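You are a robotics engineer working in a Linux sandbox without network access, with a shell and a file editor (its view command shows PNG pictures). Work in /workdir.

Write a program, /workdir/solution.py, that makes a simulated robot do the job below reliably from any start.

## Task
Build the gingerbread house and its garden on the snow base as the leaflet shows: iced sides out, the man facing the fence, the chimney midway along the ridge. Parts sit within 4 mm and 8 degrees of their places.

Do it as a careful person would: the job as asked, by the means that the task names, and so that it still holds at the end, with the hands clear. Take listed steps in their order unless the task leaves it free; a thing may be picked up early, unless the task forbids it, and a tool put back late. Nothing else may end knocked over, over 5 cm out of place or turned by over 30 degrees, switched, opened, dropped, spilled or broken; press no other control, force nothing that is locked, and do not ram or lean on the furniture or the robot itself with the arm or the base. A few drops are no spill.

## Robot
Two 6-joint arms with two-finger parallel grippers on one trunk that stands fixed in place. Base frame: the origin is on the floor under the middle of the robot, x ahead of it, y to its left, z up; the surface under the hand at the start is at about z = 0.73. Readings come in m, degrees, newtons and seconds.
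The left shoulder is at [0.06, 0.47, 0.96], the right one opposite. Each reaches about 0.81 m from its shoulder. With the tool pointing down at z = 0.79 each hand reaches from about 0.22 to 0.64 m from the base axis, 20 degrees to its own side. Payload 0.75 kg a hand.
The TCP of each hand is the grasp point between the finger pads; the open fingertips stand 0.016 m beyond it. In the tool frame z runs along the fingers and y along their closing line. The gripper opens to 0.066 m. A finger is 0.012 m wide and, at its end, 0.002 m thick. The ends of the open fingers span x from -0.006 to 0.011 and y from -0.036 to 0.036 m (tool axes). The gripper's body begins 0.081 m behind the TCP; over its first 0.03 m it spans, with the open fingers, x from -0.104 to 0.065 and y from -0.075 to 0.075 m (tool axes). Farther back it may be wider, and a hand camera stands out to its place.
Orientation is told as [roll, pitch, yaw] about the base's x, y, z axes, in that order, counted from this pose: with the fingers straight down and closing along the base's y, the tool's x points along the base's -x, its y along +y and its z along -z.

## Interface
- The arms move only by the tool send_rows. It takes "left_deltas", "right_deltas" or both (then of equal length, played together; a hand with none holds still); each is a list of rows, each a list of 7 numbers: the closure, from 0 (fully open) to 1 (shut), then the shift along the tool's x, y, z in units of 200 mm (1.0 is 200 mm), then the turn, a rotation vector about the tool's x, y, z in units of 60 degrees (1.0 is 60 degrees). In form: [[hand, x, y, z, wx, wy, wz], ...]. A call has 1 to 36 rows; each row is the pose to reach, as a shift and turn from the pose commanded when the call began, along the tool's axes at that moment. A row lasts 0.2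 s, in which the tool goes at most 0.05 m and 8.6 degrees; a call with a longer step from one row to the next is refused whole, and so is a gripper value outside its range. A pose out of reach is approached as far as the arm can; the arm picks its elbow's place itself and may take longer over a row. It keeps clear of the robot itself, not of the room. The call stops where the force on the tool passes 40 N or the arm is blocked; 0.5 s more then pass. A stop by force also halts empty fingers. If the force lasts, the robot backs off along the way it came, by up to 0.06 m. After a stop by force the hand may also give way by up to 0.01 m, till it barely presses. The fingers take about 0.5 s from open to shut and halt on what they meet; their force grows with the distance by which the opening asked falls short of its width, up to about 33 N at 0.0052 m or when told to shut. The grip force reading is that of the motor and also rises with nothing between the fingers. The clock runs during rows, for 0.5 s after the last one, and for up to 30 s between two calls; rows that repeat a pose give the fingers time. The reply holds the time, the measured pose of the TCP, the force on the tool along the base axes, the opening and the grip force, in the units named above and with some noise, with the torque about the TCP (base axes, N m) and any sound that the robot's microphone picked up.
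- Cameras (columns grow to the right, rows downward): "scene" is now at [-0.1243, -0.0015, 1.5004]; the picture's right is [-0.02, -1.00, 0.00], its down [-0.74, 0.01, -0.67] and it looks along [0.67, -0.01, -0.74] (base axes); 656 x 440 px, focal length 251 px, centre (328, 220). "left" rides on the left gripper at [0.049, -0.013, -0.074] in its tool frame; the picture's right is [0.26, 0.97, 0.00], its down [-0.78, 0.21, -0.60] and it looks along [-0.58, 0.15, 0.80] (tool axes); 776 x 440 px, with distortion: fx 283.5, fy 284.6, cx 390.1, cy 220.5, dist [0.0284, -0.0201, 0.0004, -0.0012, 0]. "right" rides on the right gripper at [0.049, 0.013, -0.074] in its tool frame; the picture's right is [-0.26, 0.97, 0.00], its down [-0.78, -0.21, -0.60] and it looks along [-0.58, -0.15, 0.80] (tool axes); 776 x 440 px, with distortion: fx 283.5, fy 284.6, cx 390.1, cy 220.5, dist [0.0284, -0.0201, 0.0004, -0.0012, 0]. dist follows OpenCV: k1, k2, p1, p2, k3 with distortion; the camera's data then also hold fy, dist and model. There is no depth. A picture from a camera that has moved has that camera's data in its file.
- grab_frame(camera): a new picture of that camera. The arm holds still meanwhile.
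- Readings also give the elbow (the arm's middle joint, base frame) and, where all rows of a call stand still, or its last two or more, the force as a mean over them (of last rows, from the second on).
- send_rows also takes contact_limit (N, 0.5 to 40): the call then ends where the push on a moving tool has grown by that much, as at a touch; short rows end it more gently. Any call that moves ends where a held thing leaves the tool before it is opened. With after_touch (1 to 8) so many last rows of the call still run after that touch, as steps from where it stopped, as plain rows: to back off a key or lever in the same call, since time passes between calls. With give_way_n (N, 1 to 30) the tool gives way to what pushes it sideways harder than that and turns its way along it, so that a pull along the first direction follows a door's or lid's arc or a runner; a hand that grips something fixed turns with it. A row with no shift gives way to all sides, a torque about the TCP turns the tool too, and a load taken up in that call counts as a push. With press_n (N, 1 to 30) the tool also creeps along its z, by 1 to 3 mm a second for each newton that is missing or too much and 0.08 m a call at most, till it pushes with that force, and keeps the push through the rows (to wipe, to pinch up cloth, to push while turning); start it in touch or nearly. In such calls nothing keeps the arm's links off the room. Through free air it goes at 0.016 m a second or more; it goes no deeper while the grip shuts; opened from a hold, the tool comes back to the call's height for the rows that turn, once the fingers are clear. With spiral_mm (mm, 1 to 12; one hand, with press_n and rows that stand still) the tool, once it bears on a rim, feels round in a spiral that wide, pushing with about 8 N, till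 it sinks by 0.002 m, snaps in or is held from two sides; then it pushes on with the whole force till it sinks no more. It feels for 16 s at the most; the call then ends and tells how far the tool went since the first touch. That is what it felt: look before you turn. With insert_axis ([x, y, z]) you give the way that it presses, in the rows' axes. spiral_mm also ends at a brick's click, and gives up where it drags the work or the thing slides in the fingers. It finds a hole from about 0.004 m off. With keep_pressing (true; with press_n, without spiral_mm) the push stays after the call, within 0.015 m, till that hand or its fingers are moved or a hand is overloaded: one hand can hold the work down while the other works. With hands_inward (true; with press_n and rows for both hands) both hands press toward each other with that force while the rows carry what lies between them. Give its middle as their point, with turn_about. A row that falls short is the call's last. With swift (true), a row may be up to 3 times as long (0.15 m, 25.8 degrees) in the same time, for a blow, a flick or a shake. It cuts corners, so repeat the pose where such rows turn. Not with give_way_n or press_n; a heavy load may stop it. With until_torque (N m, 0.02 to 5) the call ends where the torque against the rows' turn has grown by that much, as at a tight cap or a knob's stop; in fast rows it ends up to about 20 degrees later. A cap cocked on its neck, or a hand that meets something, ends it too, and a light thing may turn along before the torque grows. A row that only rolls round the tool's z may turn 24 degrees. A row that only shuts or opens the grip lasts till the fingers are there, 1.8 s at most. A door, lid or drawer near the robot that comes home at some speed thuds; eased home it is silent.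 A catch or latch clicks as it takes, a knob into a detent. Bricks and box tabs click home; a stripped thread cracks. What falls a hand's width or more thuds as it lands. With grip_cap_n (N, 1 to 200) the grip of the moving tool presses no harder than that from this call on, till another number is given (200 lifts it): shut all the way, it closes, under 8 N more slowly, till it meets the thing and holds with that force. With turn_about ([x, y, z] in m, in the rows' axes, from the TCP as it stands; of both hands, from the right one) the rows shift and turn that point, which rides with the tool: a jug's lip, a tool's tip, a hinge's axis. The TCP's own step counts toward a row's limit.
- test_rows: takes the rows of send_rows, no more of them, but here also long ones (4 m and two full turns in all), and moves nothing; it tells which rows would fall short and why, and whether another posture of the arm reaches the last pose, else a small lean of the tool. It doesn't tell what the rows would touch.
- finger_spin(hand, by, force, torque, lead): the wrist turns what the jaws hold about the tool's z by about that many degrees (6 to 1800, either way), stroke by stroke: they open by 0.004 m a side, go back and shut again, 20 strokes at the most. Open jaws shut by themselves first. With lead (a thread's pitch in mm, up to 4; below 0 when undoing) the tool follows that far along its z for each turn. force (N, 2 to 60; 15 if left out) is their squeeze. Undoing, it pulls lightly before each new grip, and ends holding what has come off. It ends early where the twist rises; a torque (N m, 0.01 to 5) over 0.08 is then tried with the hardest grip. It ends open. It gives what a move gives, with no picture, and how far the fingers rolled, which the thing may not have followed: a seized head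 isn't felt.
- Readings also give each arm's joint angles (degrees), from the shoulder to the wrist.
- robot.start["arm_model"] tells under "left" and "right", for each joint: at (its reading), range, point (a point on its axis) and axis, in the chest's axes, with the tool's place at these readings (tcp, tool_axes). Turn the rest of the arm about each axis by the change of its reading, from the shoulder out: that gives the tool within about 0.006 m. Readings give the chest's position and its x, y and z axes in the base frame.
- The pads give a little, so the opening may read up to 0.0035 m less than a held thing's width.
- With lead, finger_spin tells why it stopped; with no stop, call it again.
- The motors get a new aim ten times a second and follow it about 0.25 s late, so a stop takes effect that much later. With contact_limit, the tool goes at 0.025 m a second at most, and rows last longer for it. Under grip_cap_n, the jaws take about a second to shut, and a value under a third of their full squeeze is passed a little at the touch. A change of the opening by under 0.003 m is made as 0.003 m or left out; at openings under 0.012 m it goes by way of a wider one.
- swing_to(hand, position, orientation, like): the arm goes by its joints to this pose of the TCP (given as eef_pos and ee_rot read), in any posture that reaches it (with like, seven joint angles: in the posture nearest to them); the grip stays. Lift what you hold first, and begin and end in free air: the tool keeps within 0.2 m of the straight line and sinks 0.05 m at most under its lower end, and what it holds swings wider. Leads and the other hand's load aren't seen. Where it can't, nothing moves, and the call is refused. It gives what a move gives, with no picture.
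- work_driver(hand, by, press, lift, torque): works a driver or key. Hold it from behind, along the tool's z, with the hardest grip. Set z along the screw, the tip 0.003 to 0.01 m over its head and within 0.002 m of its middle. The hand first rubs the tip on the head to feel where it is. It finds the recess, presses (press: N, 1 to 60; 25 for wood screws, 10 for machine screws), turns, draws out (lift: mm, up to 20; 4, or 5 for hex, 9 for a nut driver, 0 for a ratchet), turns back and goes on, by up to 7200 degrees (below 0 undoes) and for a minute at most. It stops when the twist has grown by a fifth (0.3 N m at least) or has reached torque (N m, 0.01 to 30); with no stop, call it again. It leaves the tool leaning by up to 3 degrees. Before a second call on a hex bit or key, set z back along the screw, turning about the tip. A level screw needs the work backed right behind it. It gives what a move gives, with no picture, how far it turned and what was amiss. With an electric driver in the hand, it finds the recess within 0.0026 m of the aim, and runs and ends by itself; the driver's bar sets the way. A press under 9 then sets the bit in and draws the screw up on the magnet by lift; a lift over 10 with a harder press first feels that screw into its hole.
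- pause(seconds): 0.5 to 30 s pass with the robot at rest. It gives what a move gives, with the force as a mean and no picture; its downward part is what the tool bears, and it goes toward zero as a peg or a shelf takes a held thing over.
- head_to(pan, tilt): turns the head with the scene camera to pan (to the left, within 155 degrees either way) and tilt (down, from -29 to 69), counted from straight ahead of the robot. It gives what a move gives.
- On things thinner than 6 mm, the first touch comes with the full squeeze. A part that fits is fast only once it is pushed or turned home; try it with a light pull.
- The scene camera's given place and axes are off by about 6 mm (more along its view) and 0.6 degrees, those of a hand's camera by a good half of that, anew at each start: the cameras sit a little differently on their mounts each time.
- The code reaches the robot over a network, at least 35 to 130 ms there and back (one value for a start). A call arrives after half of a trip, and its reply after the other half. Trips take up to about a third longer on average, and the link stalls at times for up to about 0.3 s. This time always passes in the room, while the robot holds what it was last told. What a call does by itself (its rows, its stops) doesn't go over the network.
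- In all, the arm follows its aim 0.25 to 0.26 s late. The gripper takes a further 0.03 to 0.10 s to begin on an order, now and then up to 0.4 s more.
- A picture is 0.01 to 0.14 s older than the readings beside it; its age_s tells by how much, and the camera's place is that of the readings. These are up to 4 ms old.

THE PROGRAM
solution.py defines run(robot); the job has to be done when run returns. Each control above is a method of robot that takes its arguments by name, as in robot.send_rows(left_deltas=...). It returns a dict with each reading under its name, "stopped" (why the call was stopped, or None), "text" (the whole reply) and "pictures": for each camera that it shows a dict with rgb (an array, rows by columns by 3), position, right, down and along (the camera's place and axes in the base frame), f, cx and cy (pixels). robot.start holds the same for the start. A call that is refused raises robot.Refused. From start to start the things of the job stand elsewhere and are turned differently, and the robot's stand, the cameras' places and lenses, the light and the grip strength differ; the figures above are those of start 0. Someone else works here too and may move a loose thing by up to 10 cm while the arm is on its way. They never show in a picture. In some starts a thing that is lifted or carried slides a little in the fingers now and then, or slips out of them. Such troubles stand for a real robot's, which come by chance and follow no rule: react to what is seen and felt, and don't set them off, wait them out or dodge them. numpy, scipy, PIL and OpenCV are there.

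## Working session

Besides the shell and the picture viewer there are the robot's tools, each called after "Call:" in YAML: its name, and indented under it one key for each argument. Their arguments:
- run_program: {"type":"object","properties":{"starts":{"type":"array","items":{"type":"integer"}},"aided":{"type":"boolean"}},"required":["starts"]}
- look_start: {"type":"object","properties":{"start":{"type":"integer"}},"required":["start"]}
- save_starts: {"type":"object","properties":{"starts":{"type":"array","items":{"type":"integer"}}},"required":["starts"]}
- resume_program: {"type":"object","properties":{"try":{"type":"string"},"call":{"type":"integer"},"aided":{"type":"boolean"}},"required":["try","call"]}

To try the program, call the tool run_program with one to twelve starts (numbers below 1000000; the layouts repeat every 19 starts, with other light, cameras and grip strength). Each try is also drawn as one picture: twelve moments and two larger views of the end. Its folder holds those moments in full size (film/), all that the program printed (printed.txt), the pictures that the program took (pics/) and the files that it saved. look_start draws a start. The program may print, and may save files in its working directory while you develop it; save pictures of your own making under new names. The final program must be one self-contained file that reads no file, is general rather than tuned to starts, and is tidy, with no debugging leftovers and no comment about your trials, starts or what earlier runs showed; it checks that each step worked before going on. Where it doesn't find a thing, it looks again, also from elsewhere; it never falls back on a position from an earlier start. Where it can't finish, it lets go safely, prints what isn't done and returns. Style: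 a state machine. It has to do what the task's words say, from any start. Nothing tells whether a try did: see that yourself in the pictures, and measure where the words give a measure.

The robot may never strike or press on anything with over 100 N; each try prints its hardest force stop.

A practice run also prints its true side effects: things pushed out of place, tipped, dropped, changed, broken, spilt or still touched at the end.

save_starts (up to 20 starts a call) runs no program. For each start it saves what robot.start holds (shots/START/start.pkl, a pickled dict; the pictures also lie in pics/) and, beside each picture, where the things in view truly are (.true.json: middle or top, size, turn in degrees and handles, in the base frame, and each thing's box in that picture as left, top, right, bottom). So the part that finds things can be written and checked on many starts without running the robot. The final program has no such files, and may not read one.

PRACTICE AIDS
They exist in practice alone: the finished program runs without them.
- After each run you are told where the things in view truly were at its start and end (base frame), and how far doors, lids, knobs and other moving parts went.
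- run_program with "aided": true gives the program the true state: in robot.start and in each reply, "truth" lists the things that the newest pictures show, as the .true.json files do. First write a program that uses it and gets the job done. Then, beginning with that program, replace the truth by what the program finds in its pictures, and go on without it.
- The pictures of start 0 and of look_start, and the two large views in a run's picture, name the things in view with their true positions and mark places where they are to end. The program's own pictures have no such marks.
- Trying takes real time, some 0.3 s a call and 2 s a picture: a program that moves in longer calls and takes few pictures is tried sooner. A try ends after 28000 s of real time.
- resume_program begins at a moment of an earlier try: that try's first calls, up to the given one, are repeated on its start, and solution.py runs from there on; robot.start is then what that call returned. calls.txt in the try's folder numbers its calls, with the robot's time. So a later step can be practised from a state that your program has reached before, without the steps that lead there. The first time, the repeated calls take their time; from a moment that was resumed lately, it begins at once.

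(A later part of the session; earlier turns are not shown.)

```bash
cd /workdir && cat src/g_planning.py
```

```text
# ---------------------------------------------------------------- planning

def leaned(hand, tool, pivot, most=50.0, elbow=34.0, hinge=None):
    """The pose, leaning toward the shoulder about a point as little as reach asks, and that lean."""
    axis = unit(np.cross(pivot - SHOULDER[hand.name], Z))
    axis = axis if hinge is None else hinge * np.sign(hinge @ axis)

    def reaches(angle):
        q = backward(hand.name, turn_about(pivot, axis, angle) @ tool)
        return q is not None and np.degrees(q[2]) >= elbow

    low, high = 0.0, 0.0 if reaches(0) else most
    while high - low > 0.2:
        middle = (low + high) / 2
        low, high = (low, middle) if reaches(middle) else (middle, high)
    return turn_about(pivot, axis, high) @ tool, high


def above(hand, point, height, swivel=0.0):
    """A pose that looks down on a point, with the camera on the shoulder's side or swivelled."""
    outward = np.degrees(np.arctan2(*(point - SHOULDER[hand.name])[1::-1]))
    tool = shift(*point + Z * height) @ turn(Z, outward + swivel) @ pose(FINGERS_DOWN)
    return leaned(hand, tool, np.array(point, float), elbow=45.0)[0]


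def gazing(hand, point, azimuth, elevation, distance, overhand=False):
    """A pose whose camera sees a point past the finger tips, from under the hand or over it."""
    eye = camera_mount(hand.name)[:3, 3]
    sight = unit(TIP - eye)
    slant = np.degrees(np.arctan2(-sight[0], sight[2])) * (1 if overhand else -1)
    tool = turn(Z, azimuth) @ turn(Y, elevation - 90 - slant) @ turn(Z, 180 * overhand) @ pose(FINGERS_DOWN)
    return shift(*point) @ tool @ shift(*-eye - distance * sight)


def strain(q):
    """A cost for a posture near the ends of the joints' ranges."""
    if joint_margin(q) < 0:
        return np.inf
    degrees = np.degrees(q)
    return (max(0, 50 - degrees[2]) / 14) ** 2 + (max(0, 35 - degrees[4]) / 10) ** 2 \
        + (max(0, 12 - joint_margin(q)) / 6) ** 2 + (degrees[5] / 250) ** 2


class Obstacles:
    """Convex solids to keep clear of, each given as (pose, hulls)."""

    def __init__(self, solids):
        self.solids = [(inverse(place), hull, carry(place, hull.skin)) for place, hulls in solids for hull in hulls]
        self.bounds = np.array([(skin.min(0), skin.max(0)) for _, _, skin in self.solids])

    def clearance(self, solids, enough=20.0):
        """The least distance from other convex solids, up to enough."""
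        least = enough
        for place, hulls in solids:
            into = inverse(place)
            for hull in hulls:
                corners = carry(place, hull.corners)
                apart = np.maximum(self.bounds[:, 0] - corners.max(0), corners.min(0) - self.bounds[:, 1])
                for k in np.flatnonzero(apart.max(1) < least):
                    frame, other, skin = self.solids[k]
                    least = min(least, hull.distance(carry(into, skin)).min(),
                                other.distance(carry(frame, corners)).min())
        return least


def scenery(world, but=()):
    """All that stands on the table now."""
    return [(thing.world(), [thing.hull]) for thing in world.standing_things(but)] + [(np.eye(4), PLATFORM)]


def route(rig, hand, goal):
    """A joint path to a pose that keeps the arm and its load clear, no higher than need be."""
    start, other = hand.tool.world(), rig.world.other(hand)
    things, other_arm = Obstacles(scenery(rig.world, [hand.held])), Obstacles(other.body())
    berth = 8 if other.held else 20

    def room(tool):
        solids = hand.body(tool) + ([(tool @ hand.held.local, [hand.held.hull])] if hand.held else [])
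        return min(things.clearance(solids), other_arm.clearance(solids, 20 + berth) - berth)

    def risk(path):
        """Whether a path touches something, and how much room it lacks for comfort."""
        lacks = []
        for tool in (hand.tool_at(q) for q in paced(hand.name, path, 12.0)):
            near = [(free, np.linalg.norm(tool[:2, 3] - end[:2, 3])) for end, free in ends]
            least = min([2.0] + [free - 4 + 0.1 * away for free, away in near])
            comfort = min([16.0] + [free - 1.5 + 0.25 * away for free, away in near])
            lacks.append(np.array([least, comfort]) - room(tool))
        touch, lack = np.max(lacks, axis=0)
        return touch > 0, lack

    def via(tool, height, inward):
        if not height:
            return tool
        aside = inward * unit((SHOULDER[hand.name] - tool[:3, 3]) * (1, 1, 0))
        tool = shift(*aside + Z * max(0, height - tool[2, 3])) @ tool
        return leaned(hand, tool, tool[:3, 3], elbow=26.0)[0]

    if joint_margin(hand.solve(goal)) < -3:
        raise NoWay("out of reach")
    if not other.held and other_arm.clearance(hand.body(goal), berth) < berth:
        raise NoWay("the other arm is in the way")
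    ends, options = [(start, room(start)), (goal, room(goal))], []
    heights = min(start[2, 3], goal[2, 3]) + np.arange(30, 300, 30)
    for leave, arrive, height in [(0, 0, 0), *product((0, 130), (0, 130), heights)]:
        try:
            path = rig.line(hand, via(start, height, leave))
            last = rig.line(hand, goal, start=via(goal, height, arrive))
        except NoWay:
            continue
        path += list(np.linspace(path[-1], last[0], 12)[1:-1]) + last
        if min(joint_margin(q) for q in path) > min(-3, joint_margin(path[0]) - 1):
            touches, lack = risk(path)
            options.append((touches, lack + (leave + arrive) / 130, len(options), path))
            if not touches and lack <= 0 or height == heights[-1] and min(options)[:2] < (False, 5):
                break
    if not options or min(options)[0]:
        raise NoWay("no clear way")
    return min(options)[3]


class Spot:
    """Where a part goes and how it is held on its way there.

    It comes in along its own `way` from `hover` mm off, and its point `lead` engages over the last
    `depth` mm. The finger tips hold it `grip` mm above its foot. It fits onto its `mates`, and it
    is let go in the pose `let_go` so that the fingers clear the parts that stand `close`.
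    """

    def __init__(self, name, kind, local, hand, grip, depth=11.0, hover=28.0, way=-Y, lead=(0, -11, 0), mates=(),
                 spins=(0,)):
        self.name, self.kind, self.local, self.hand, self.grip = name, kind, local, hand, grip
        self.depth, self.hover, self.way, self.lead = depth, hover, way, np.array(lead, float)
        self.mates, self.spins, self.close, self.let_go = mates, spins, (), np.eye(4)
        self.slant, self.most_tries = {"roof": (3.0, 7), "lollipop": (4.2, 14)}.get(kind, (6.0, 7))
        self.part, self.done, self.tries = None, False, 0

    def variants(self):
        """The poses that look alike."""
        return [self.local @ turn(self.way, angle) for angle in self.spins]

    def nearest(self, local):
        return min(self.variants(), key=lambda variant: gap(variant, local)[1])

    def short(self, variant, back):
        """A variant's pose so far back from where it is let go."""
        return self.local @ shift(*-self.way * back) @ self.let_go @ inverse(self.local) @ variant

    def drift(self):
        """How far the parts that it fits onto stand beside their places, where it meets them."""
        point = carry(self.local, self.lead)
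        drifts = [carry(mate.part.local @ inverse(mate.nearest(mate.part.local)), point) - point
                  for mate in self.mates]
        return np.mean(drifts or [np.zeros(3)], axis=0) * (1, 1, 0)

    def error(self, part, base):
        """The distance and angle by which a part is out of this place."""
        local = inverse(base.world()) @ part.world()
        twist = to_twist(inverse(self.nearest(local) @ shift(*part.middle)) @ local @ shift(*part.middle))
        if self.kind == "lollipop":
            twist[5] = 0
        return np.linalg.norm(twist[:3]), np.degrees(np.linalg.norm(twist[3:]))


def leaflet():
    """The places on the base, in the order of the leaflet's steps."""
    sides, both_ways = {-1: "left", 1: "right"}, (0, 180)
    walls = [Spot(f"{sides[s]} wall", "wall", standing(45 * s, 35, 0, 90 * s), "left", 44) for s in sides]
    gables = [Spot(kind, kind, standing(0, y, 0, yaw), "left", 92, 33.0, 76.0, lead=(0, 16, 0), mates=walls, spins=spins)
              for kind, y, yaw, spins in (("back gable", 75, 180, (0,)), ("front gable", -5, 0, (0,)))]
    roofs = [Spot(f"{sides[s]} roof panel", "roof", on_slope(s), "left", grip, 10.0, way=-Z, lead=(0, 45, -3), mates=gables)
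             for s, grip in zip(sides, (74, 80))]
    roofs[1].close, roofs[1].let_go = roofs[:1], turn_about((0, 10, -3), X, 6.5)
    chimney = Spot("chimney", "chimney", standing(0, 35, 113.5, 0), "right", 23, 9.0, lead=(0, 5, 0), mates=roofs,
                   spins=both_ways)
    forks = [Spot(f"{sides[s]} forked tree half", "forked tree", standing(102 * s, -40, 0, 0), "right", 16, spins=both_ways)
             for s in sides]
    points = [Spot(f"{sides[s]} pointed tree half", "pointed tree", standing(102 * s, -40, 0, 90), "right", 51, 28.0, 64.0,
                   lead=(0, 14, 0), mates=[fork], spins=both_ways) for s, fork in zip(sides, forks)]
    for spot in points:
        spot.close, spot.let_go = spot.mates, shift(y=8)
    sweets = [Spot(f"{sides[s]} lollipop", "lollipop", shift(108 * s, 70, 46), "right", 0, 9.5, way=-Z, lead=(0, 0, -58),
                   spins=range(0, 360, 15)) for s in sides]
    for spot in sweets:
        spot.let_go = shift(z=2.5)
    man = Spot("man", "man", standing(-36, -52, 0, 0), "right", 33)
    man.let_go = turn_about((0, -5, 0), X, 5)
    fences = [Spot(f"{sides[s]} fence", "fence", standing(56 * s, -95, 0, 0), "right", 13) for s in sides]
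    return walls + gables + roofs + [chimney] + forks + points + sweets + [man] + fences


class Grasp:
    """The tool's pose in a part's frame, and the part's width between the fingers.

    The tool may lean by `give` degrees to reach the part, and `sink` so far beyond it as to feel
    the top that it lies on. Only a `final` grasp puts a part in its place.
    """

    def __init__(self, tool, width, cost, play=16.0, give=0.0, sink=0.0, final=False):
        self.tool, self.width, self.cost, self.opening = tool, width, cost, width + play
        self.give, self.sink, self.final = give, sink, final

    def depth(self, part):
        """How far the fingers reach over the part."""
        points = carry(inverse(self.tool), part.hull.skin)
        return TIP[2] - points[np.abs(points[:, 0]) < 30, 2].min()

    def sweep(self):
        """The gripper on its way to and from the part."""
        return [solid for back in (0, 25) for solid in gripper(self.tool @ shift(z=-back), self.opening)]


ON_BALL = shift(-TIP[0], 0, -10)


def pinch(tips, bearing, facing):
    """The tool with its tips at a point of a plate's faces; at a bearing of 0 it comes from the top."""
    return shift(*tips) @ turn(Z, bearing) @ turn(X, 90) @ turn(Z, facing) @ shift(*-TIP)


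def grasps(spot):
    """The ways to hold a part so that it can be put in this place."""
    if spot.kind == "lollipop":
        return [Grasp(turn(Z, twirl) @ turn(X, 180) @ turn(Y, -tilt) @ ON_BALL, 22.0, (tilt / 35) ** 2, final=True)
                for twirl in range(0, 360, 15) for tilt in range(0, 51, 10)]
    found = []
    for facing in (0, 90, 180, 270) if spot.kind == "chimney" else (0, 180):
        width = (32.0 if facing % 180 else 24.0) if spot.kind == "chimney" else 6.0
        for tilt, higher in product(range(-40, 41, 5), (0, 5, 10) if spot.kind == "man" else (0,)):
            tool = pinch((0, spot.grip + higher), 0, facing) @ turn_about(TIP, Y, -tilt)
            cost = (tilt / (32 if tilt > 0 else 20)) ** 2 + (higher / 8) ** 2
            found.append(Grasp(tool, width, cost, give=10.0, final=True))
    return found


# Where a part that lies flat can be pinched by its edges: middle, closing direction, width, play.
EDGES = {"wall": [((s * 50.1, 48), 0, 11.8, 5.5) for s in (-1, 1)],
         "back gable": [((s * 54.6, 17), 0, 10.8, 5.5) for s in (-1, 1)],
         "roof": [((s * 51.1, 45), 0, 13.8, 5.5) for s in (-1, 1)],
         "forked tree": [((0, 22), 0, 43, 14), ((0, -7), 0, 28, 14)],
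         "pointed tree": [((0, 22), 0, 43, 14), ((0, 41), 0, 30, 14)],
         "man": [((0, 32), 0, 39, 14), ((0, 47), 0, 19, 12), ((0, 4), 0, 28, 14)],
         "fence": [((x, 11), 90, 44, 14) for x in (-13, 0, 13)]}
EDGES["front gable"] = EDGES["back gable"] + [((s * 37, 18), 0, 46, 12) for s in (-1, 1)]


def edge_grasps(part):
    found, angles = [], list(product(range(-40, 41, 10), range(-18, 19, 6), (0, 180), (0, 180)))
    for (middle, closing, width, play), (tilt, sway, side, flip) in product(EDGES.get(part.name, ()), angles):
        rise = np.sin(np.radians(np.abs([tilt, sway])))
        depth = 2.5 - 5.2 * rise[0] - (width + play) / 2 * rise[1]
        if (width + play / 2) * rise[1] < 3.5:
            tool = (shift(*middle) @ turn(Z, closing - 90 + flip) @ turn(Y, side) @ shift(z=depth)
                    @ turn(X, sway) @ turn(Y, tilt) @ shift(*-TIP))
            cost = 1 + (tilt / 25) ** 2 + (sway / 9) ** 2 + np.linalg.norm(middle - part.middle[:2]) / 30
            found.append(Grasp(tool, width, cost, play, sink=2.0))
    return found


def face_grasps(part):
    """Grasps of a part's faces from all round it; of a lollipop, grasps of its stick."""
    if part.name == "lollipop":
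        return [Grasp(shift(z=-down) @ turn(Z, twirl) @ turn(Y, 90 - tilt) @ turn(Z, flip) @ ON_BALL, 4.0,
                      (tilt / 40) ** 2 + abs(down - 42) / 10, play=20.0)
                for down, twirl, tilt, flip in product((24, 42), range(0, 360, 30), (0, 25, 50), (0, 180))]
    found, slab, steps = [], part.pieces[0], np.arange(-90.0, 90)
    for bearing, aside in product(range(0, 360, 30), range(-36, 37, 12)):
        across, back = turn(Z, bearing)[:2, :2].T
        line = part.middle[:2] + aside * across - np.outer(steps, back)
        solid = np.all([slab.colour_at(slab.lower, line + side * across) >= 0 for side in (-3, 3)], axis=0)
        first, depth = solid.argmax(), 16 if part.radius < 50 else 22
        if solid[first:first + depth].all():
            cost = np.linalg.norm(line[first + depth] - part.middle[:2]) / 25
            found += [Grasp(pinch(line[first + depth], bearing, facing), slab.high - slab.low, cost, play=18.0)
                      for facing in (0, 180)]
    if part.name == "chimney":
        found += [Grasp(shift(y=26) @ turn(X, bearing) @ pinch((0, -3), 0, facing), 32.0, 0.5)
                  for bearing, facing in product(range(0, 360, 15), (90, 270))]
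    return found


def ball_grasps(part):
    """Grasps of a lollipop's ball from any side but that of its stick."""
    tools = [turn(Z, twirl) @ turn(X, 180) @ turn(Y, tilt) @ turn(Z, roll) @ shift(-TIP[0], 0, -11.5)
             for twirl, tilt, roll in product(range(0, 360, 15), range(45, 136, 15), range(0, 360, 15))]
    return [Grasp(tool, 22.0, 3 * tool[2, 1] ** 2 + tool[2, 2] ** 2, play=12.0)
< truncated lines 287-304 >
...t, grasp):
    """The tool's pose for taking a part, and its lean: a plate in a slot follows a little of that."""
    tool = part.world() @ grasp.tool
    return leaned(hand, tool, carry(tool, TIP), grasp.give, 38.0, part.world()[:3, 0]) if grasp.give else (tool, 0.0)


def reaching(hand, part, grasp):
    tool, lean = taking(hand, part, grasp)
    return grasp.cost + strain(hand.solve(tool)) + strain(hand.solve(shift(z=22) @ tool)) / 2 + (lean / 3) ** 2


def squeezing_in(hand, part, grasp, obstacles):
    tool = taking(hand, part, grasp)[0]
    return crowding(min(obstacles.clearance(hand.body(tool @ shift(z=-back), grasp.opening), 9) for back in (0, 20)))


def placing(world, hand, spot, grasp, obstacles):
    """The cost of putting a part in its place by a grasp, and the best of the place's variants."""
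    options = []
    for local in spot.variants():
        tools = [world.base.world() @ spot.short(local, back) @ grasp.tool for back in (2, spot.depth + 18)]
        options.append((sum(strain(hand.solve(tool)) for tool in tools) * 0.75, local, tools[0]))
    cost, best = cheapest(options, lambda _, tool: crowding(obstacles.clearance(hand.body(tool, grasp.width + 8), 9)))
    return cost, best and best[0]


def final_grasps(world, hand, spot, obstacles):
    """The costs of and the grasps by which a hand can put a part in its place."""
    rated = [(grasp.cost + placing(world, hand, spot, grasp, obstacles)[0], grasp) for grasp in grasps(spot)]
    return sorted((entry for entry in rated if entry[0] < np.inf), key=lambda entry: entry[0])


def plan_pick(world, part, spot, obstacles):
    """The cheapest way to take a part, as its cost and (hand, grasp); a final grasp if one will do."""
    def direct(hand, grasp):
        cost = squeezing_in(hand, part, grasp, obstacles)
        return cost + placing(world, hand, spot, grasp, obstacles)[0] if cost < np.inf else cost

    def rated(some):
        return [(reaching(hand, part, grasp) + world.rng.random() * spot.tries, hand, grasp)
                for hand, grasp in product(world.hands.values(), some)]

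    best = cheapest(rated(grasps(spot)), direct)
    if best[0] < 25 or not any(final_grasps(world, hand, spot, obstacles) for hand in world.hands.values()):
        return best
    some = edge_grasps(part) + ball_grasps(part) + (face_grasps(part) if part.name != "lollipop" else [])
    cost, found = cheapest(rated(some), lambda hand, grasp: squeezing_in(hand, part, grasp, obstacles))
    return min(best, (cost + 25, found), key=lambda entry: entry[0])


def plan_handover(world, giver, spot, obstacles):
    """The other hand's grasp of the held part, and the pose in which the part is held out to it."""
    part, taker = giver.held, world.other(giver)
    hold = Grasp(inverse(part.local), giver.grasp.width, 0.0, giver.grasp.opening - giver.grasp.width)

    def clash(holding, grasp):
        return crowding(holding.clearance(grasp.sweep(), 15) / 1.5 - 2)

    def taking_back(grasp):
        following = Obstacles(grasp.sweep())
        return min(25, cheapest(givers[:12], lambda final: clash(following, final))[0])

    takers, givers = (final_grasps(world, hand, spot, obstacles) for hand in (taker, giver))
    holding = Obstacles(hold.sweep())
    options = [(cost + clash(holding, grasp), grasp) for cost, grasp in takers]
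    for grasp in face_grasps(part) if takers or givers else ():
        cost = grasp.cost + clash(holding, grasp) + 8
        if cost < np.inf:
            options.append((cost + taking_back(grasp), grasp))

    def meeting(grasp, place):
        arms = giver.body(place @ hold.tool), taker.body(place @ grasp.tool @ shift(z=-20))
        rooms = [Obstacles(arms[k]).clearance(arms[1 - k][-1:], 45) for k in (0, 1)]
        return crowding(min(*rooms, obstacles.clearance(arms[0] + arms[1], 45)) / 3 - 6)

    places = [pose(rotation, world.rng.uniform((290, -130, 890), (400, 130, 1030))) @ shift(*-part.middle)
              for rotation in Rotation.random(1200, random_state=world.rng).as_matrix()]
    places = [(strain(giver.solve(place @ hold.tool)) + (place[2, 3] - 890) / 70, place) for place in places]
    places = [(cost + strain(giver.solve(place @ hold.tool @ shift(z=-50))), place) for cost, place in places if cost < 8]
    meetings = [(cost + more + sum(strain(taker.solve(place @ grasp.tool @ shift(z=-back))) for back in (0, 70)), grasp, place)
                for cost, grasp in sorted(options, key=lambda entry: entry[0])[:8] for more, place in places]
    return cheapest(meetings, meeting)[1]


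def plan_set_down(world, hand):
    """The tool's pose that brings the held part down onto a free, level patch."""
    part, options = hand.held, []
    standing = Obstacles(scenery(world, [part, world.mat, world.table, world.base, *world.racks.values()])
                         + world.other(hand).body())
    everything = Obstacles(scenery(world, [part]))
    points = carry(world.mat.world(), lifted(np.mgrid[-120:121:40, -360:361:40].reshape(2, -1).T, 0))
    for point, swivel in product(np.c_[points[:, :2], world.heights(points[:, :2])], (-60, 0, 60)):
        tool = above(hand, point, 40.0, swivel)
        lowest = min(carry(tool @ part.local, part.hull.corners)[:, 2].min(), carry(tool, TIP)[2] - 3)
        tool = shift(z=point[2] + 1.5 - lowest) @ tool
        options.append((strain(hand.solve(tool)) + np.linalg.norm((point - SHOULDER[hand.name])[:2]) / 100, tool))

    def crowded(tool):
        solids = hand.body(tool) + [(tool @ part.local, [part.hull])]
        return crowding(standing.clearance(solids, 72) / 8 - 1) if everything.clearance(solids, 1) > 0 else np.inf

    return cheapest(options, crowded)[1]


def plan_watch(world, worker, part, place, tools):
    """Poses for the idle hand, best first, whose camera adds to what the worker's tells of a part.

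    The worker takes these tool poses, and holds the part at that place in the first of them.
    """
    watcher = world.other(worker)
    near_worker = Obstacles([solid for tool in tools for solid in worker.body(tool, worker.grasp.opening)])
    near_things = Obstacles(scenery(world))
    fixed = [(thing.world(), thing.pieces) for thing in world.things if thing.located and thing is not part]
    fixed += worker.body(tools[0])

    def information(hand, tool, more=()):
        into = inverse(tool @ hand.camera.local)
        others = [(into @ where, pieces) for where, pieces in [*fixed, *more]]
        return Outline(hand.view, into @ place, part.pieces, others, limit=80).information(into @ place)

    known = information(worker, tools[0]) / 4 + np.linalg.inv(about(part.middle, spread(3, 5)))
    levers = np.array([adjoint(shift(*-corner))[:3] for corner in part.hull.corners])
    point, options = carry(place, part.middle) - 12 * Z, []
    views = product(range(0, 360, 20), (22, 32, 42), (165, 200, 245, 290), (False, True))
    for k, tool in enumerate([watcher.tool.world()] + [gazing(watcher, point, *view) for view in views]):
        cost = strain(watcher.solve(tool)) / 2 + 0.7 * bool(k)
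        if cost < np.inf:
            body = watcher.body(tool, FULL_OPENING)
            cost += crowding((near_worker.clearance(body, 45) - 20) / 2.5) + crowding(near_things.clearance(body, 30) - 18)
        if cost < 8:
            doubt = np.linalg.inv(known + information(watcher, tool, body))
            options.append((cost + 2 * np.log(np.einsum("pij,jk,pik->p", levers, doubt, levers).mean()), k, tool))
    return [tool for _, _, tool in sorted(options)]


def in_sight(view, solids, points):
    """Which points, given like the solids in a camera's frame, it shows well."""
    shown = (points[:, 2] > 40) & view.inside(view.pixels(points), 25) & (np.linalg.norm(points, axis=1) < 420)
    shown[shown] = cast(points[shown], solids)[0] > 0.98
    return shown


def plan_look(world, points, weights, earlier=()):
    """Hands and poses, best first, that show the most weight of some points, from a new side."""
    points, weights = points[np.argsort(-weights)[:250]], np.sort(weights)[::-1][:250]
    nearness = np.exp(-(np.linalg.norm(points[:, None] - points, axis=-1) / 90) ** 2)
    target, options = points[(nearness @ weights).argmax()], []
    things = [(thing.world(), thing.pieces) for thing in world.standing_things([world.table, world.backdrop])]
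    obstacles = Obstacles(scenery(world))
    for hand, *view in product(world.hands.values(), range(0, 360, 30), (40, 60, 80), (195, 260), (False, True)):
        tool = gazing(hand, target, *view)
        cost = strain(hand.solve(tool)) / 2 + view[2] / 130 + (80 - view[1]) / 60
        if cost < 8:
            body, camera = hand.body(tool, FULL_OPENING), tool @ hand.camera.local
            cost += crowding(obstacles.clearance(body, 30) - 18)
            cost += sum(4 * np.exp((unit(eye - target) @ unit(camera[:3, 3] - target) - 1) * 6) for eye in earlier)
        if cost < 12:
            solids = [(inverse(camera) @ place, pieces) for place, pieces in things + body]
            shown = in_sight(hand.view, solids, carry(inverse(camera), points))
            options.append((cost - 6 * np.log(weights @ shown + 1e-9), len(options), hand, tool))
    return [option[2:] for option in sorted(options)]


class Search:
    """Points on the table, weighted by how likely a missing part is to lie there unseen."""

    def __init__(self, world, part, overview):
        grid = carry(world.mat.world(), lifted(np.mgrid[-200:241:16, -480:481:16].reshape(2, -1).T, 0))[:, :2]
        self.part, self.points = part, np.c_[grid, world.heights(grid) + 6]
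        self.least = 60 if part.name == "lollipop" else part.radius ** 2 / 8
        self.cameras, self.patches, self.clues = [], [], None
        self.weights = self.round(part.centre(), 60)
        for _, point in overview.blobs(part.colour, 2 * self.least):
            self.weights += self.round(point, 25) * 3

    def round(self, point, radius):
        return 1 / (1 + (np.linalg.norm((self.points - point)[:, :2], axis=1) / radius) ** 2) ** 2

    def take_in(self, clues):
        """Ticks off what a picture shows; tells whether it holds a new patch of the part's colour."""
        self.clues = clues
        self.cameras.append(clues.camera)
        self.weights[in_sight(clues.view, clues.solids, carry(inverse(clues.camera), self.points))] *= 0.05
        patches = [point for _, point in sorted(clues.blobs(self.part.colour, self.least), key=lambda blob: -blob[0])
                   if self.round(point, 20).max() > 0.5 and all(np.linalg.norm(point - old) > 25 for old in self.patches)]
        self.patches += patches[:1]
        return bool(patches)


# The base is slid into each arm's reach by shut finger tips that sit in two of its free slots.

PINS = {side: [np.array([side * 106, -40, -6.0]), np.array([side * 68, -95, -6.0])] for side in (-1, 1)}
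STAGES = {"left": (112.0, -90.0), "right": (0.0, -38.0)}


def stage(world, name):
    """Where the base has to be for one hand to build on it."""
    mat, (y, yaw) = world.mat.world(), STAGES[name]
    x = max(425.0, mat[0, 3] - MAT_SIZE[0] / 2 + 68)
    return shift(x, y, mat[2, 3] + BASE_THICKNESS) @ turn(Z, yaw)


def slide_path(world, start, goal, swing):
    """Poses of the base on its way to a goal's position, turning by a swing and keeping between the racks."""
    low, high = (pick(carry(world.racks[name].world(), world.racks[name].hull.corners)[:, 1])
                 for pick, name in ((max, "garden rack"), (min, "plate rack")))
    count, path = int(max(abs(swing) / 4, gap(start, goal)[0] / 9)) + 2, []
    for k in np.linspace(0, 1, count):
        turned = turn(Z, swing * k) @ pose(start[:3, :3])
        half = carry(turned, world.base.hull.corners)[:, 1].max() + 8
        x, y, z = start[:3, 3] + (goal[:3, 3] - start[:3, 3]) * (k, k, 0)
        path.append(shift(x, y + (np.clip(y, low + half, high - half) - y) * min(1, 6 * k), z) @ turned)
    return path


class Pin:
    """How one hand's shut fingers stand in a slot of the base."""

    def __init__(self, hand, point, flip, tilt, sway):
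        self.hand, self.point = hand, point
        self.cost = (tilt / 25) ** 2 + (sway / 10) ** 2
        self.local = (shift(*point) @ turn(X, sway) @ turn(Y, tilt * np.sign(point[0])) @ turn(Z, flip)
                      @ pose(FINGERS_DOWN) @ shift(*-TIP))

    def tool(self, base):
        return leaned(self.hand, base @ self.local, carry(base, self.point), 40.0, 42.0)[0]

    def rate(self, path, built):
        """Adds the cost of following the base, on which the built parts stand."""
        self.tools = [self.tool(base) for base in path]
        joints = [self.hand.solve(tool) for tool in self.tools]
        self.cost += max(strain(q) for q in joints)
        if self.cost < np.inf:
            in_base = [inverse(base) @ tool for base, tool in zip(path, self.tools)]
            self.cost += max((tool[1, 2] / 0.25) ** 2 + (tool[0, 2] / 0.5) ** 2 for tool in in_base)
            self.cost += crowding(min(built.clearance(gripper(tool, 0.0), 14) for tool in in_base) - 5)
            self.cost += np.inf if np.abs(np.diff(joints, axis=0)).max() > 2 else 0
        return self


def plan_slide(world, goal, spots):
    """A path of the base toward a goal, as far as two pins can take it, and those pins."""
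    start, options = world.base.world(), []
    placed = [(spot.part.local, [spot.part.hull]) for spot in spots if spot.done]
    built = Obstacles(placed + [(shift(z=-100), [world.base.hull])])
    free = {side: [point for point in points if built.clearance([(shift(*point), FINGERS[1][:1])]) > 0]
            for side, points in PINS.items()}
    wanted = wrap(heading(goal) - heading(start))
    for share in (1, 0.75, 0.5, 0.33, 0.2, -0.4):
        if abs(wanted * share) > 115 or share < 0 and abs(wanted) < 130:
            continue
        path = slide_path(world, start, goal, wanted * share)
        few = [path[k] for k in np.linspace(0, len(path) - 1, 4).astype(int)]
        for side in (-1, 1):
            left, right = (sorted((Pin(hand, point, flip, tilt, sway).rate(few, built) for point in free[s]
                                   for flip in (0, 180) for tilt in (0, 15, 30) for sway in (0, 12)),
                                  key=lambda pin: pin.cost)[:8]
                           for hand, s in zip(world.hands.values(), (side, -side)))
            for a, b in ((a, b) for a in left for b in right if a.cost + b.cost < np.inf):
                room = min(Obstacles(gripper(one, 0.0)).clearance(gripper(two, 0.0), 50)
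                           for one, two in zip(a.tools, b.tools))
                cost = a.cost + b.cost + crowding((room - 20) / 3) + 12 * (1 - share)
                options.append((cost + 300 / np.linalg.norm(a.point - b.point), len(options), path, (a, b)))
    if not options or min(options)[0] == np.inf:
        raise NoWay("the base is out of reach")
    return min(options)[2:]
```

```bash
cd /workdir && sed -n 280,308p src/g_planning.py && cat exp/lolcases.py && cat exp/pinchfeas.py | head -40 && cat src/f_motion.py
```

```text
def ball_grasps(part):
    """Grasps of a lollipop's ball from any side but that of its stick."""
    tools = [turn(Z, twirl) @ turn(X, 180) @ turn(Y, tilt) @ turn(Z, roll) @ shift(-TIP[0], 0, -11.5)
             for twirl, tilt, roll in product(range(0, 360, 15), range(45, 136, 15), range(0, 360, 15))]
    return [Grasp(tool, 22.0, 3 * tool[2, 1] ** 2 + tool[2, 2] ** 2, play=12.0)
            for tool in tools if abs(tool[2, 1]) < 0.55] if part.name == "lollipop" else []


def crowding(room):
    return np.inf if room < -1 else (max(0, 9 - room) / 4) ** 2 + 4 * max(0, 1.5 - room)


def cheapest(options, more):
    """The option with the least sum of its first entry and a further cost, which is dear to reckon."""
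    best = (np.inf, None)
    for option in sorted(options, key=lambda option: option[0]):
        if option[0] >= best[0]:
            break
        best = min(best, (option[0] + more(*option[1:]), option[1:]), key=lambda entry: entry[0])
    return best


def taking(hand, part, grasp):
    """The tool's pose for taking a part, and its lean: a plate in a slot follows a little of that."""
    tool = part.world() @ grasp.tool
    return leaned(hand, tool, carry(tool, TIP), grasp.give, 38.0, part.world()[:3, 0]) if grasp.give else (tool, 0.0)

from exp.pinchfeas import *
import sys
def az(a): return (np.cos(np.radians(a)),np.sin(np.radians(a)),0)
def ball(b,a): return (np.array(b)-23.5*np.array(az(a)),az(a))
CASES={'0a':(0,(603,-312,754),(-.41,.81,.42)),'0b':(0,(648,-11,749),(-.79,-.62,0)),'1a':(50,(687,-339,741),(.99,.15,0)),'1b':(50,(689,-209,741),(1,0,0)),
'3':(50,*ball((695,-145,749),20)),'4':(50,*ball((678,-217,749),-90)),'5':(0,*ball((625,-171,749),80)),'6':(0,*ball((640,-157,749),-108)),
'9a':(0,(649,-316,759),(-.52,.19,.83)),'9b':(0,(624,-141,749),(1,-.07,0)),'10':(0,(644,-231,749),(-.55,.84,0)),'11a':(0,(597,-216,754),(-.66,-.62,.41)),
'11b':(0,(644,-148,741),(.94,-.33,0)),'12':(0,*ball((622,-112,749),102)),'14':(0,(613,-341,752),(.95,-.29,-.12)),'15a':(-100,(514,-342,749),(.25,-.97,0)),'15b':(-100,(539,-216,749),(-1,.09,0)),
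'16':(0,*ball((632,38,749),155)),'17a':(-50,(596,-207,741),(.92,.39,0)),'17b':(-50,(593,-341,741),(.87,.49,0))}
def case(k,man=True):
    dx,c,ax=CASES[k]; w,spots=built(dx); sw=[s for s in spots if s.kind=='lollipop']
    for s in sw: s.part.located=False; s.done=False
    if not man:
        s=next(s for s in spots if s.kind=='man'); s.part.settle(w.base,s.local,spread(1,1))
    part=sw[0].part; z=unit(np.array(ax,float)); x=unit(np.cross(z,(.3,.2,1)))
    part.settle(w.mat,inverse(w.mat.world())@pose(np.c_[x,np.cross(z,x),z],np.array(c)+23.5*z),spread(1,1)); part.located=True
    return w,sw,part
if __name__=='__main__':
  for k in sys.argv[1:] or CASES:
    out=k
    for man in (True,False):
        w,sw,part=case(k,man); obs=Obstacles(scenery(w,[part])); t=time.time()
        c,f=plan_pick(w,part,sw[0],obs)
        if f is None: out+=' | -'; continue
        h,g=f; T=part.world()@g.tool
        out+=' | %s %.0f %s tilt%.0f el%.0f room%.1f %.0fs'%(h.name[0],c,'final' if g.final else 'w%d'%g.width,np.degrees(np.arccos(-T[2,2])),np.degrees(h.solve(T)[2]),obs.clearance(h.body(T,g.opening),9),time.time()-t)
    print(out,flush=True)
from dev import *
def built(dx,yaw=None):
    w=World(); w.mat.local=shift(487+dx,35,738); w.base.located=True
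    B=stage(w,'right')
    if yaw is not None: B=shift(*B[:3,3])@turn(Z,yaw)
    w.base.local=inverse(w.mat.world())@B
    spots=leaflet(); used=[]
    for s in spots:
        p=next(p for p in w.parts if p.name==s.kind and p not in used); used.append(p); s.part=p
        if s.kind in('man','fence'): continue
        p.settle(w.base,s.local,spread(1,1)); p.located=True; s.done=True
    return w,spots
if __name__=='__main__':
  for dx in (0,50):
    w,spots=built(dx); print(dx,w.base.world()[:3,3])
    for s in spots:
        if s.kind!='lollipop': continue
        obs=Obstacles(scenery(w,[s.part])); H=w.base.world()@s.local
        for ax in (0,90,45,135):
            for h in w.hands.values():
                opts=[]
                for flip,dev_,tilt,sway in product((0,180),(-15,0,15),range(-50,51,10),range(-40,41,10)):
                    tool=H@turn(Z,ax-90+flip+dev_)@turn(X,180)@turn(X,sway)@turn(Y,-tilt)@ON_BALL
                    opts.append((strain(h.solve(tool))+(tilt/35)**2+(sway/20)**2+(dev_/12)**2,tool,flip,dev_,tilt,sway))
                c,f=cheapest(opts,lambda tool,*a: crowding(min(obs.clearance(h.body(tool@shift(z=-b),40),9) for b in (0,20))))
                print(s.name,ax,h.name,round(c,1),f and f[1:])
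# ---------------------------------------------------------------- driving the arms

class Dropped(Exception):
    """What a hand held has left it."""


class Blocked(Exception):
    """A move was stopped."""


class NoWay(Blocked):
    """No way was found for a move, so it wasn't begun."""


def read_joints(reply, hand):
    """Joint angles, sharpened by the finer reading of the tool's pose."""
    q = np.radians(np.delete(reply[hand + "_joint angles"], 2)) * JOINT_SIGNS[hand]
    turned = Rotation.from_euler("xyz", reply[hand + "_ee_rot"], degrees=True).as_matrix()
    tool, model = pose(turned @ FINGERS_DOWN, np.array(reply[hand + "_eef_pos"]) * 1000), forward(hand, q)
    weights = np.repeat([1 / 0.1, 1 / np.radians(0.05)], 3)
    slopes = adjoint(inverse(model)) @ joint_twists(hand, q) * weights[:, None]
    system = np.r_[slopes, np.eye(6) / np.radians(0.04)]
    return q + np.linalg.lstsq(system, np.r_[to_twist(inverse(model) @ tool) * weights, np.zeros(6)])[0]


def lag(hand, q, way):
    """How far each joint's aim must lie from where it is to stop, given its way (-1, 0 or 1)."""
    tool, points, _ = chain(hand, q)
    levers = np.diff([points[1], points[2], points[3], tool[:3, 3]], axis=0) @ spin(Z * q[0])[:, 0]
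    load = levers @ (1, 0.7, 0.15) / 1000
    ahead = np.array([0.12, 0.15 - 1.2 * load, -0.15, 0.15, 0.12, 0.1])
    back = np.array([-0.12, -0.35 - 4.0 * load, -0.75, -0.15, -0.24, -0.1])
    return np.radians((ahead + back) / 2 + way * (ahead - back) / 2)


def rows_between(hand, a, b, pace):
    """How many rows (a fraction) the way between two joint poses takes at a pace in mm a row."""
    distance, angle = gap(forward(hand, a), forward(hand, b))
    return max(distance / pace, angle / 7.0, np.degrees(np.abs(b - a).max()) / 9.0)


def paced(hand, path, pace):
    """Resamples a path of joint poses into rows that start and end gently."""
    marks = np.cumsum([0] + [rows_between(hand, a, b, pace) + 1e-9 for a, b in zip(path, path[1:])])
    ramp = [0.35, 0.7] if marks[-1] > 2.5 else []
    steps = np.array(ramp + [1] * max(1, int(np.ceil(marks[-1] - 2 * sum(ramp)))) + ramp[::-1])
    at = np.cumsum(steps) / steps.sum() * marks[-1]
    return list(np.array([np.interp(at, marks, column) for column in np.array(path).T]).T)


class Rig:
    """Plays joint paths on the robot, making up for the joints' sag and friction."""

    def __init__(self, robot, world):
        self.robot, self.world = robot, world
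        self.closure = dict.fromkeys(HANDS, 0.0)
        self.way = {name: np.zeros(6) for name in HANDS}
        self.note(robot.start)
        self.aim = {name: self.resting_aim(hand) for name, hand in world.hands.items()}
        for name, hand in world.hands.items():
            hand.view = View(robot.start["pictures"][name])

    def note(self, reply):
        for name, hand in self.world.hands.items():
            hand.place_at(read_joints(reply, name))
            hand.opening, hand.squeeze = reply[name + "_opening"] * 1000, reply[name + "_gripper_force"]

    def resting_aim(self, hand):
        return hand.joints.read + lag(hand.name, hand.joints.read, self.way[hand.name])

    def aims_for(self, hand, path):
        aims, last, way = [], hand.joints.read.copy(), self.way[hand.name]
        for q in path:
            changed = ((q - last) * way > 0) | (np.abs(q - last) > np.radians(0.12))
            way[changed], last[changed] = np.sign(q - last)[changed], q[changed]
            aims.append(q + lag(hand.name, q, way))
        return aims

    def play(self, paths, free=True, shakes=None):
        """Moves hands through rows of joint poses; in free air it learns from where they stop."""
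        if any(q is None for path in paths.values() for q in path):
            raise NoWay("out of reach")
        count = max(len(path) for path in paths.values())
        before = {hand: hand.joints.read for hand in paths}
        aims = {hand: np.array(self.aims_for(hand, path + path[-1:] * (count - len(path))))
                + (0 if shakes is None else shakes) for hand, path in paths.items()}
        self.send(aims)
        for hand in paths:
            moved = np.abs(hand.joints.read - before[hand]) > np.radians(0.15)
            error = self.resting_aim(hand) - self.aim[hand.name]
            slack = np.abs(lag(hand.name, hand.joints.read, 1) - lag(hand.name, hand.joints.read, -1))
            stuck = np.where(error * self.way[hand.name] < 0, error, error - error.clip(-slack, slack))
            self.aim[hand.name] = self.aim[hand.name] + free * 0.7 * np.where(moved, error, stuck)

    def send(self, aims):
        rows, last = {hand: [] for hand in aims}, {hand: self.aim[hand.name] for hand in aims}
        for step in zip(*aims.values()):
            sizes = [gap(forward(hand.name, last[hand]), forward(hand.name, q)) for hand, q in zip(aims, step)]
            parts = int((np.array(sizes) / (48, 8.2)).max()) + 1
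            for hand, q in zip(aims, step):
                rows[hand] += list(np.linspace(last[hand], q, parts + 1)[1:])
                last[hand] = q
        for first in range(0, len(rows[hand]), 36):
            self.call({hand: some[first:first + 36] for hand, some in rows.items()})

    def call(self, aims, **options):
        deltas = {}
        for hand, some in aims.items():
            origin = inverse(forward(hand.name, self.aim[hand.name]))
            units = np.repeat([200, np.radians(60)], 3)
            deltas[hand.name + "_deltas"] = [
                [self.closure[hand.name], *(to_twist(origin @ forward(hand.name, q)) / units).tolist()] for q in some]
            self.aim[hand.name] = some[-1]
        try:
            reply = self.robot.send_rows(**deltas, **options)
        except self.robot.Refused as refusal:
            reply = dict(self.robot.pause(seconds=0.5), stopped=str(refusal))
        self.note(reply)
        trouble = reply["stopped"]
        for hand in aims:
            if reply["stopped"] or hand.name + " hand out of reach" in reply["text"]:
                short = gap(forward(hand.name, self.aim[hand.name]), forward(hand.name, self.resting_aim(hand)))
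                trouble = trouble or (short[0] > 10 or short[1] > 4) and "the arm fell short"
                self.way[hand.name][:] = 0
                self.aim[hand.name] = self.resting_aim(hand)
        if self.world.holder() and not any(hand.held and hand.grips() for hand in self.world.hands.values()):
            raise Dropped()
        if trouble:
            raise Blocked(trouble)

    def set_opening(self, hand, opening):
        """The fingers go to this opening during the hand's next move."""
        self.closure[hand.name] = float(np.clip(1 - opening / FULL_OPENING, 0, 1))

    def grip(self, hand, opening, **options):
        self.set_opening(hand, opening)
        self.call({hand: [self.aim[hand.name]]}, **options)

    def line(self, hand, goal, start=None):
        """Joint poses along a straight line of the tool."""
        origin = hand.tool.world() if start is None else start
        count = int(max(np.array(gap(origin, goal)) / (10, 4))) + 1
        path = [hand.solve(blend(origin, goal, k / count)) for k in range(count + 1)]
        path[0] = hand.joints.read if start is None else path[0]
        if any(q is None for q in path) or np.abs(np.diff(path, axis=0)).max() > 1.5:
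            raise NoWay("out of reach")
        return path

    def glide(self, hand, goal, pace=12.0, free=True):
        self.play({hand: paced(hand.name, self.line(hand, goal), pace)}, free)

    def settle(self, hand, tool, point, tolerance, tries=3):
        """Corrects the tool's pose until a point on it is within a tolerance along its axes."""
        for _ in range(tries):
            miss = carry(inverse(tool) @ hand.tool.world(), point) - point
            if (np.abs(miss) < tolerance).all():
                break
            self.glide(hand, tool, pace=4.0)

    def step(self, hand, step, rows=1):
        """Turns some joints a little; the others' aims go to the middle of their friction, so that they stay put."""
        before = self.resting_aim(hand)
        self.way[hand.name] = np.sign(step) * (np.abs(step) > np.radians(0.02))
        start = self.aim[hand.name] + self.resting_aim(hand) - before
        self.call({hand: list(np.linspace(start, start + step, rows + 1)[1:])})

    def nudge(self, hand, point, goal, ways, tolerance=0.6):
        """Brings a point on the tool onto a line or plane through a goal by the wrist, whose steps are the finest."""
        across = np.linalg.svd(np.array(ways))[2][len(ways):]
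        for _ in range(6):
            at = carry(hand.tool.world(), point)
            miss, slopes = across @ (goal - at), across @ hand.joints.slopes(at) * (0, 0, 0, 1, 1, 0)
            if np.linalg.norm(miss) < tolerance:
                break
            step = slopes.T @ np.linalg.solve(slopes @ slopes.T + 60 ** 2 * np.eye(len(miss)), miss)
            self.step(hand, 0.7 * step.clip(-0.012, 0.012))

    def dip(self, hand, point, goal, beyond):
        """Lowers a point on the tool through a goal by the shoulder alone, so that it keeps to a true arc."""
        arc, pushes = hand.joints.slopes(goal)[:, 1], 0
        for _ in range(6):
            left = (goal - carry(hand.tool.world(), point)) @ unit(arc)
            pushes += left < 1
            if left < -0.7 * beyond or pushes > 2:
                break
            if left >= 1:
                self.nudge(hand, point, goal, [arc], 0.8)
            self.step(hand, np.eye(6)[1] * min(left + beyond, 3.5) / np.linalg.norm(arc), 4)

    def look(self, hand):
        hand.view = View(self.robot.grab_frame(camera=hand.name)["pictures"][hand.name])
        read = backward(hand.name, hand.view.stated @ inverse(camera_mount(hand.name)))
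        if read is not None and np.abs(read - hand.joints.read).max() < np.radians(2):
            hand.place_at(read)

    def look_around(self, *pan_and_tilt):
        if pan_and_tilt:
            self.note(self.robot.head_to(pan=pan_and_tilt[0], tilt=pan_and_tilt[1]))
        head = self.world.head
        head.view = View(self.robot.grab_frame(camera="scene")["pictures"]["scene"])
        head.camera.settle(None, head.view.stated, spread((6, 6, 10), 0.6))
        return head
```

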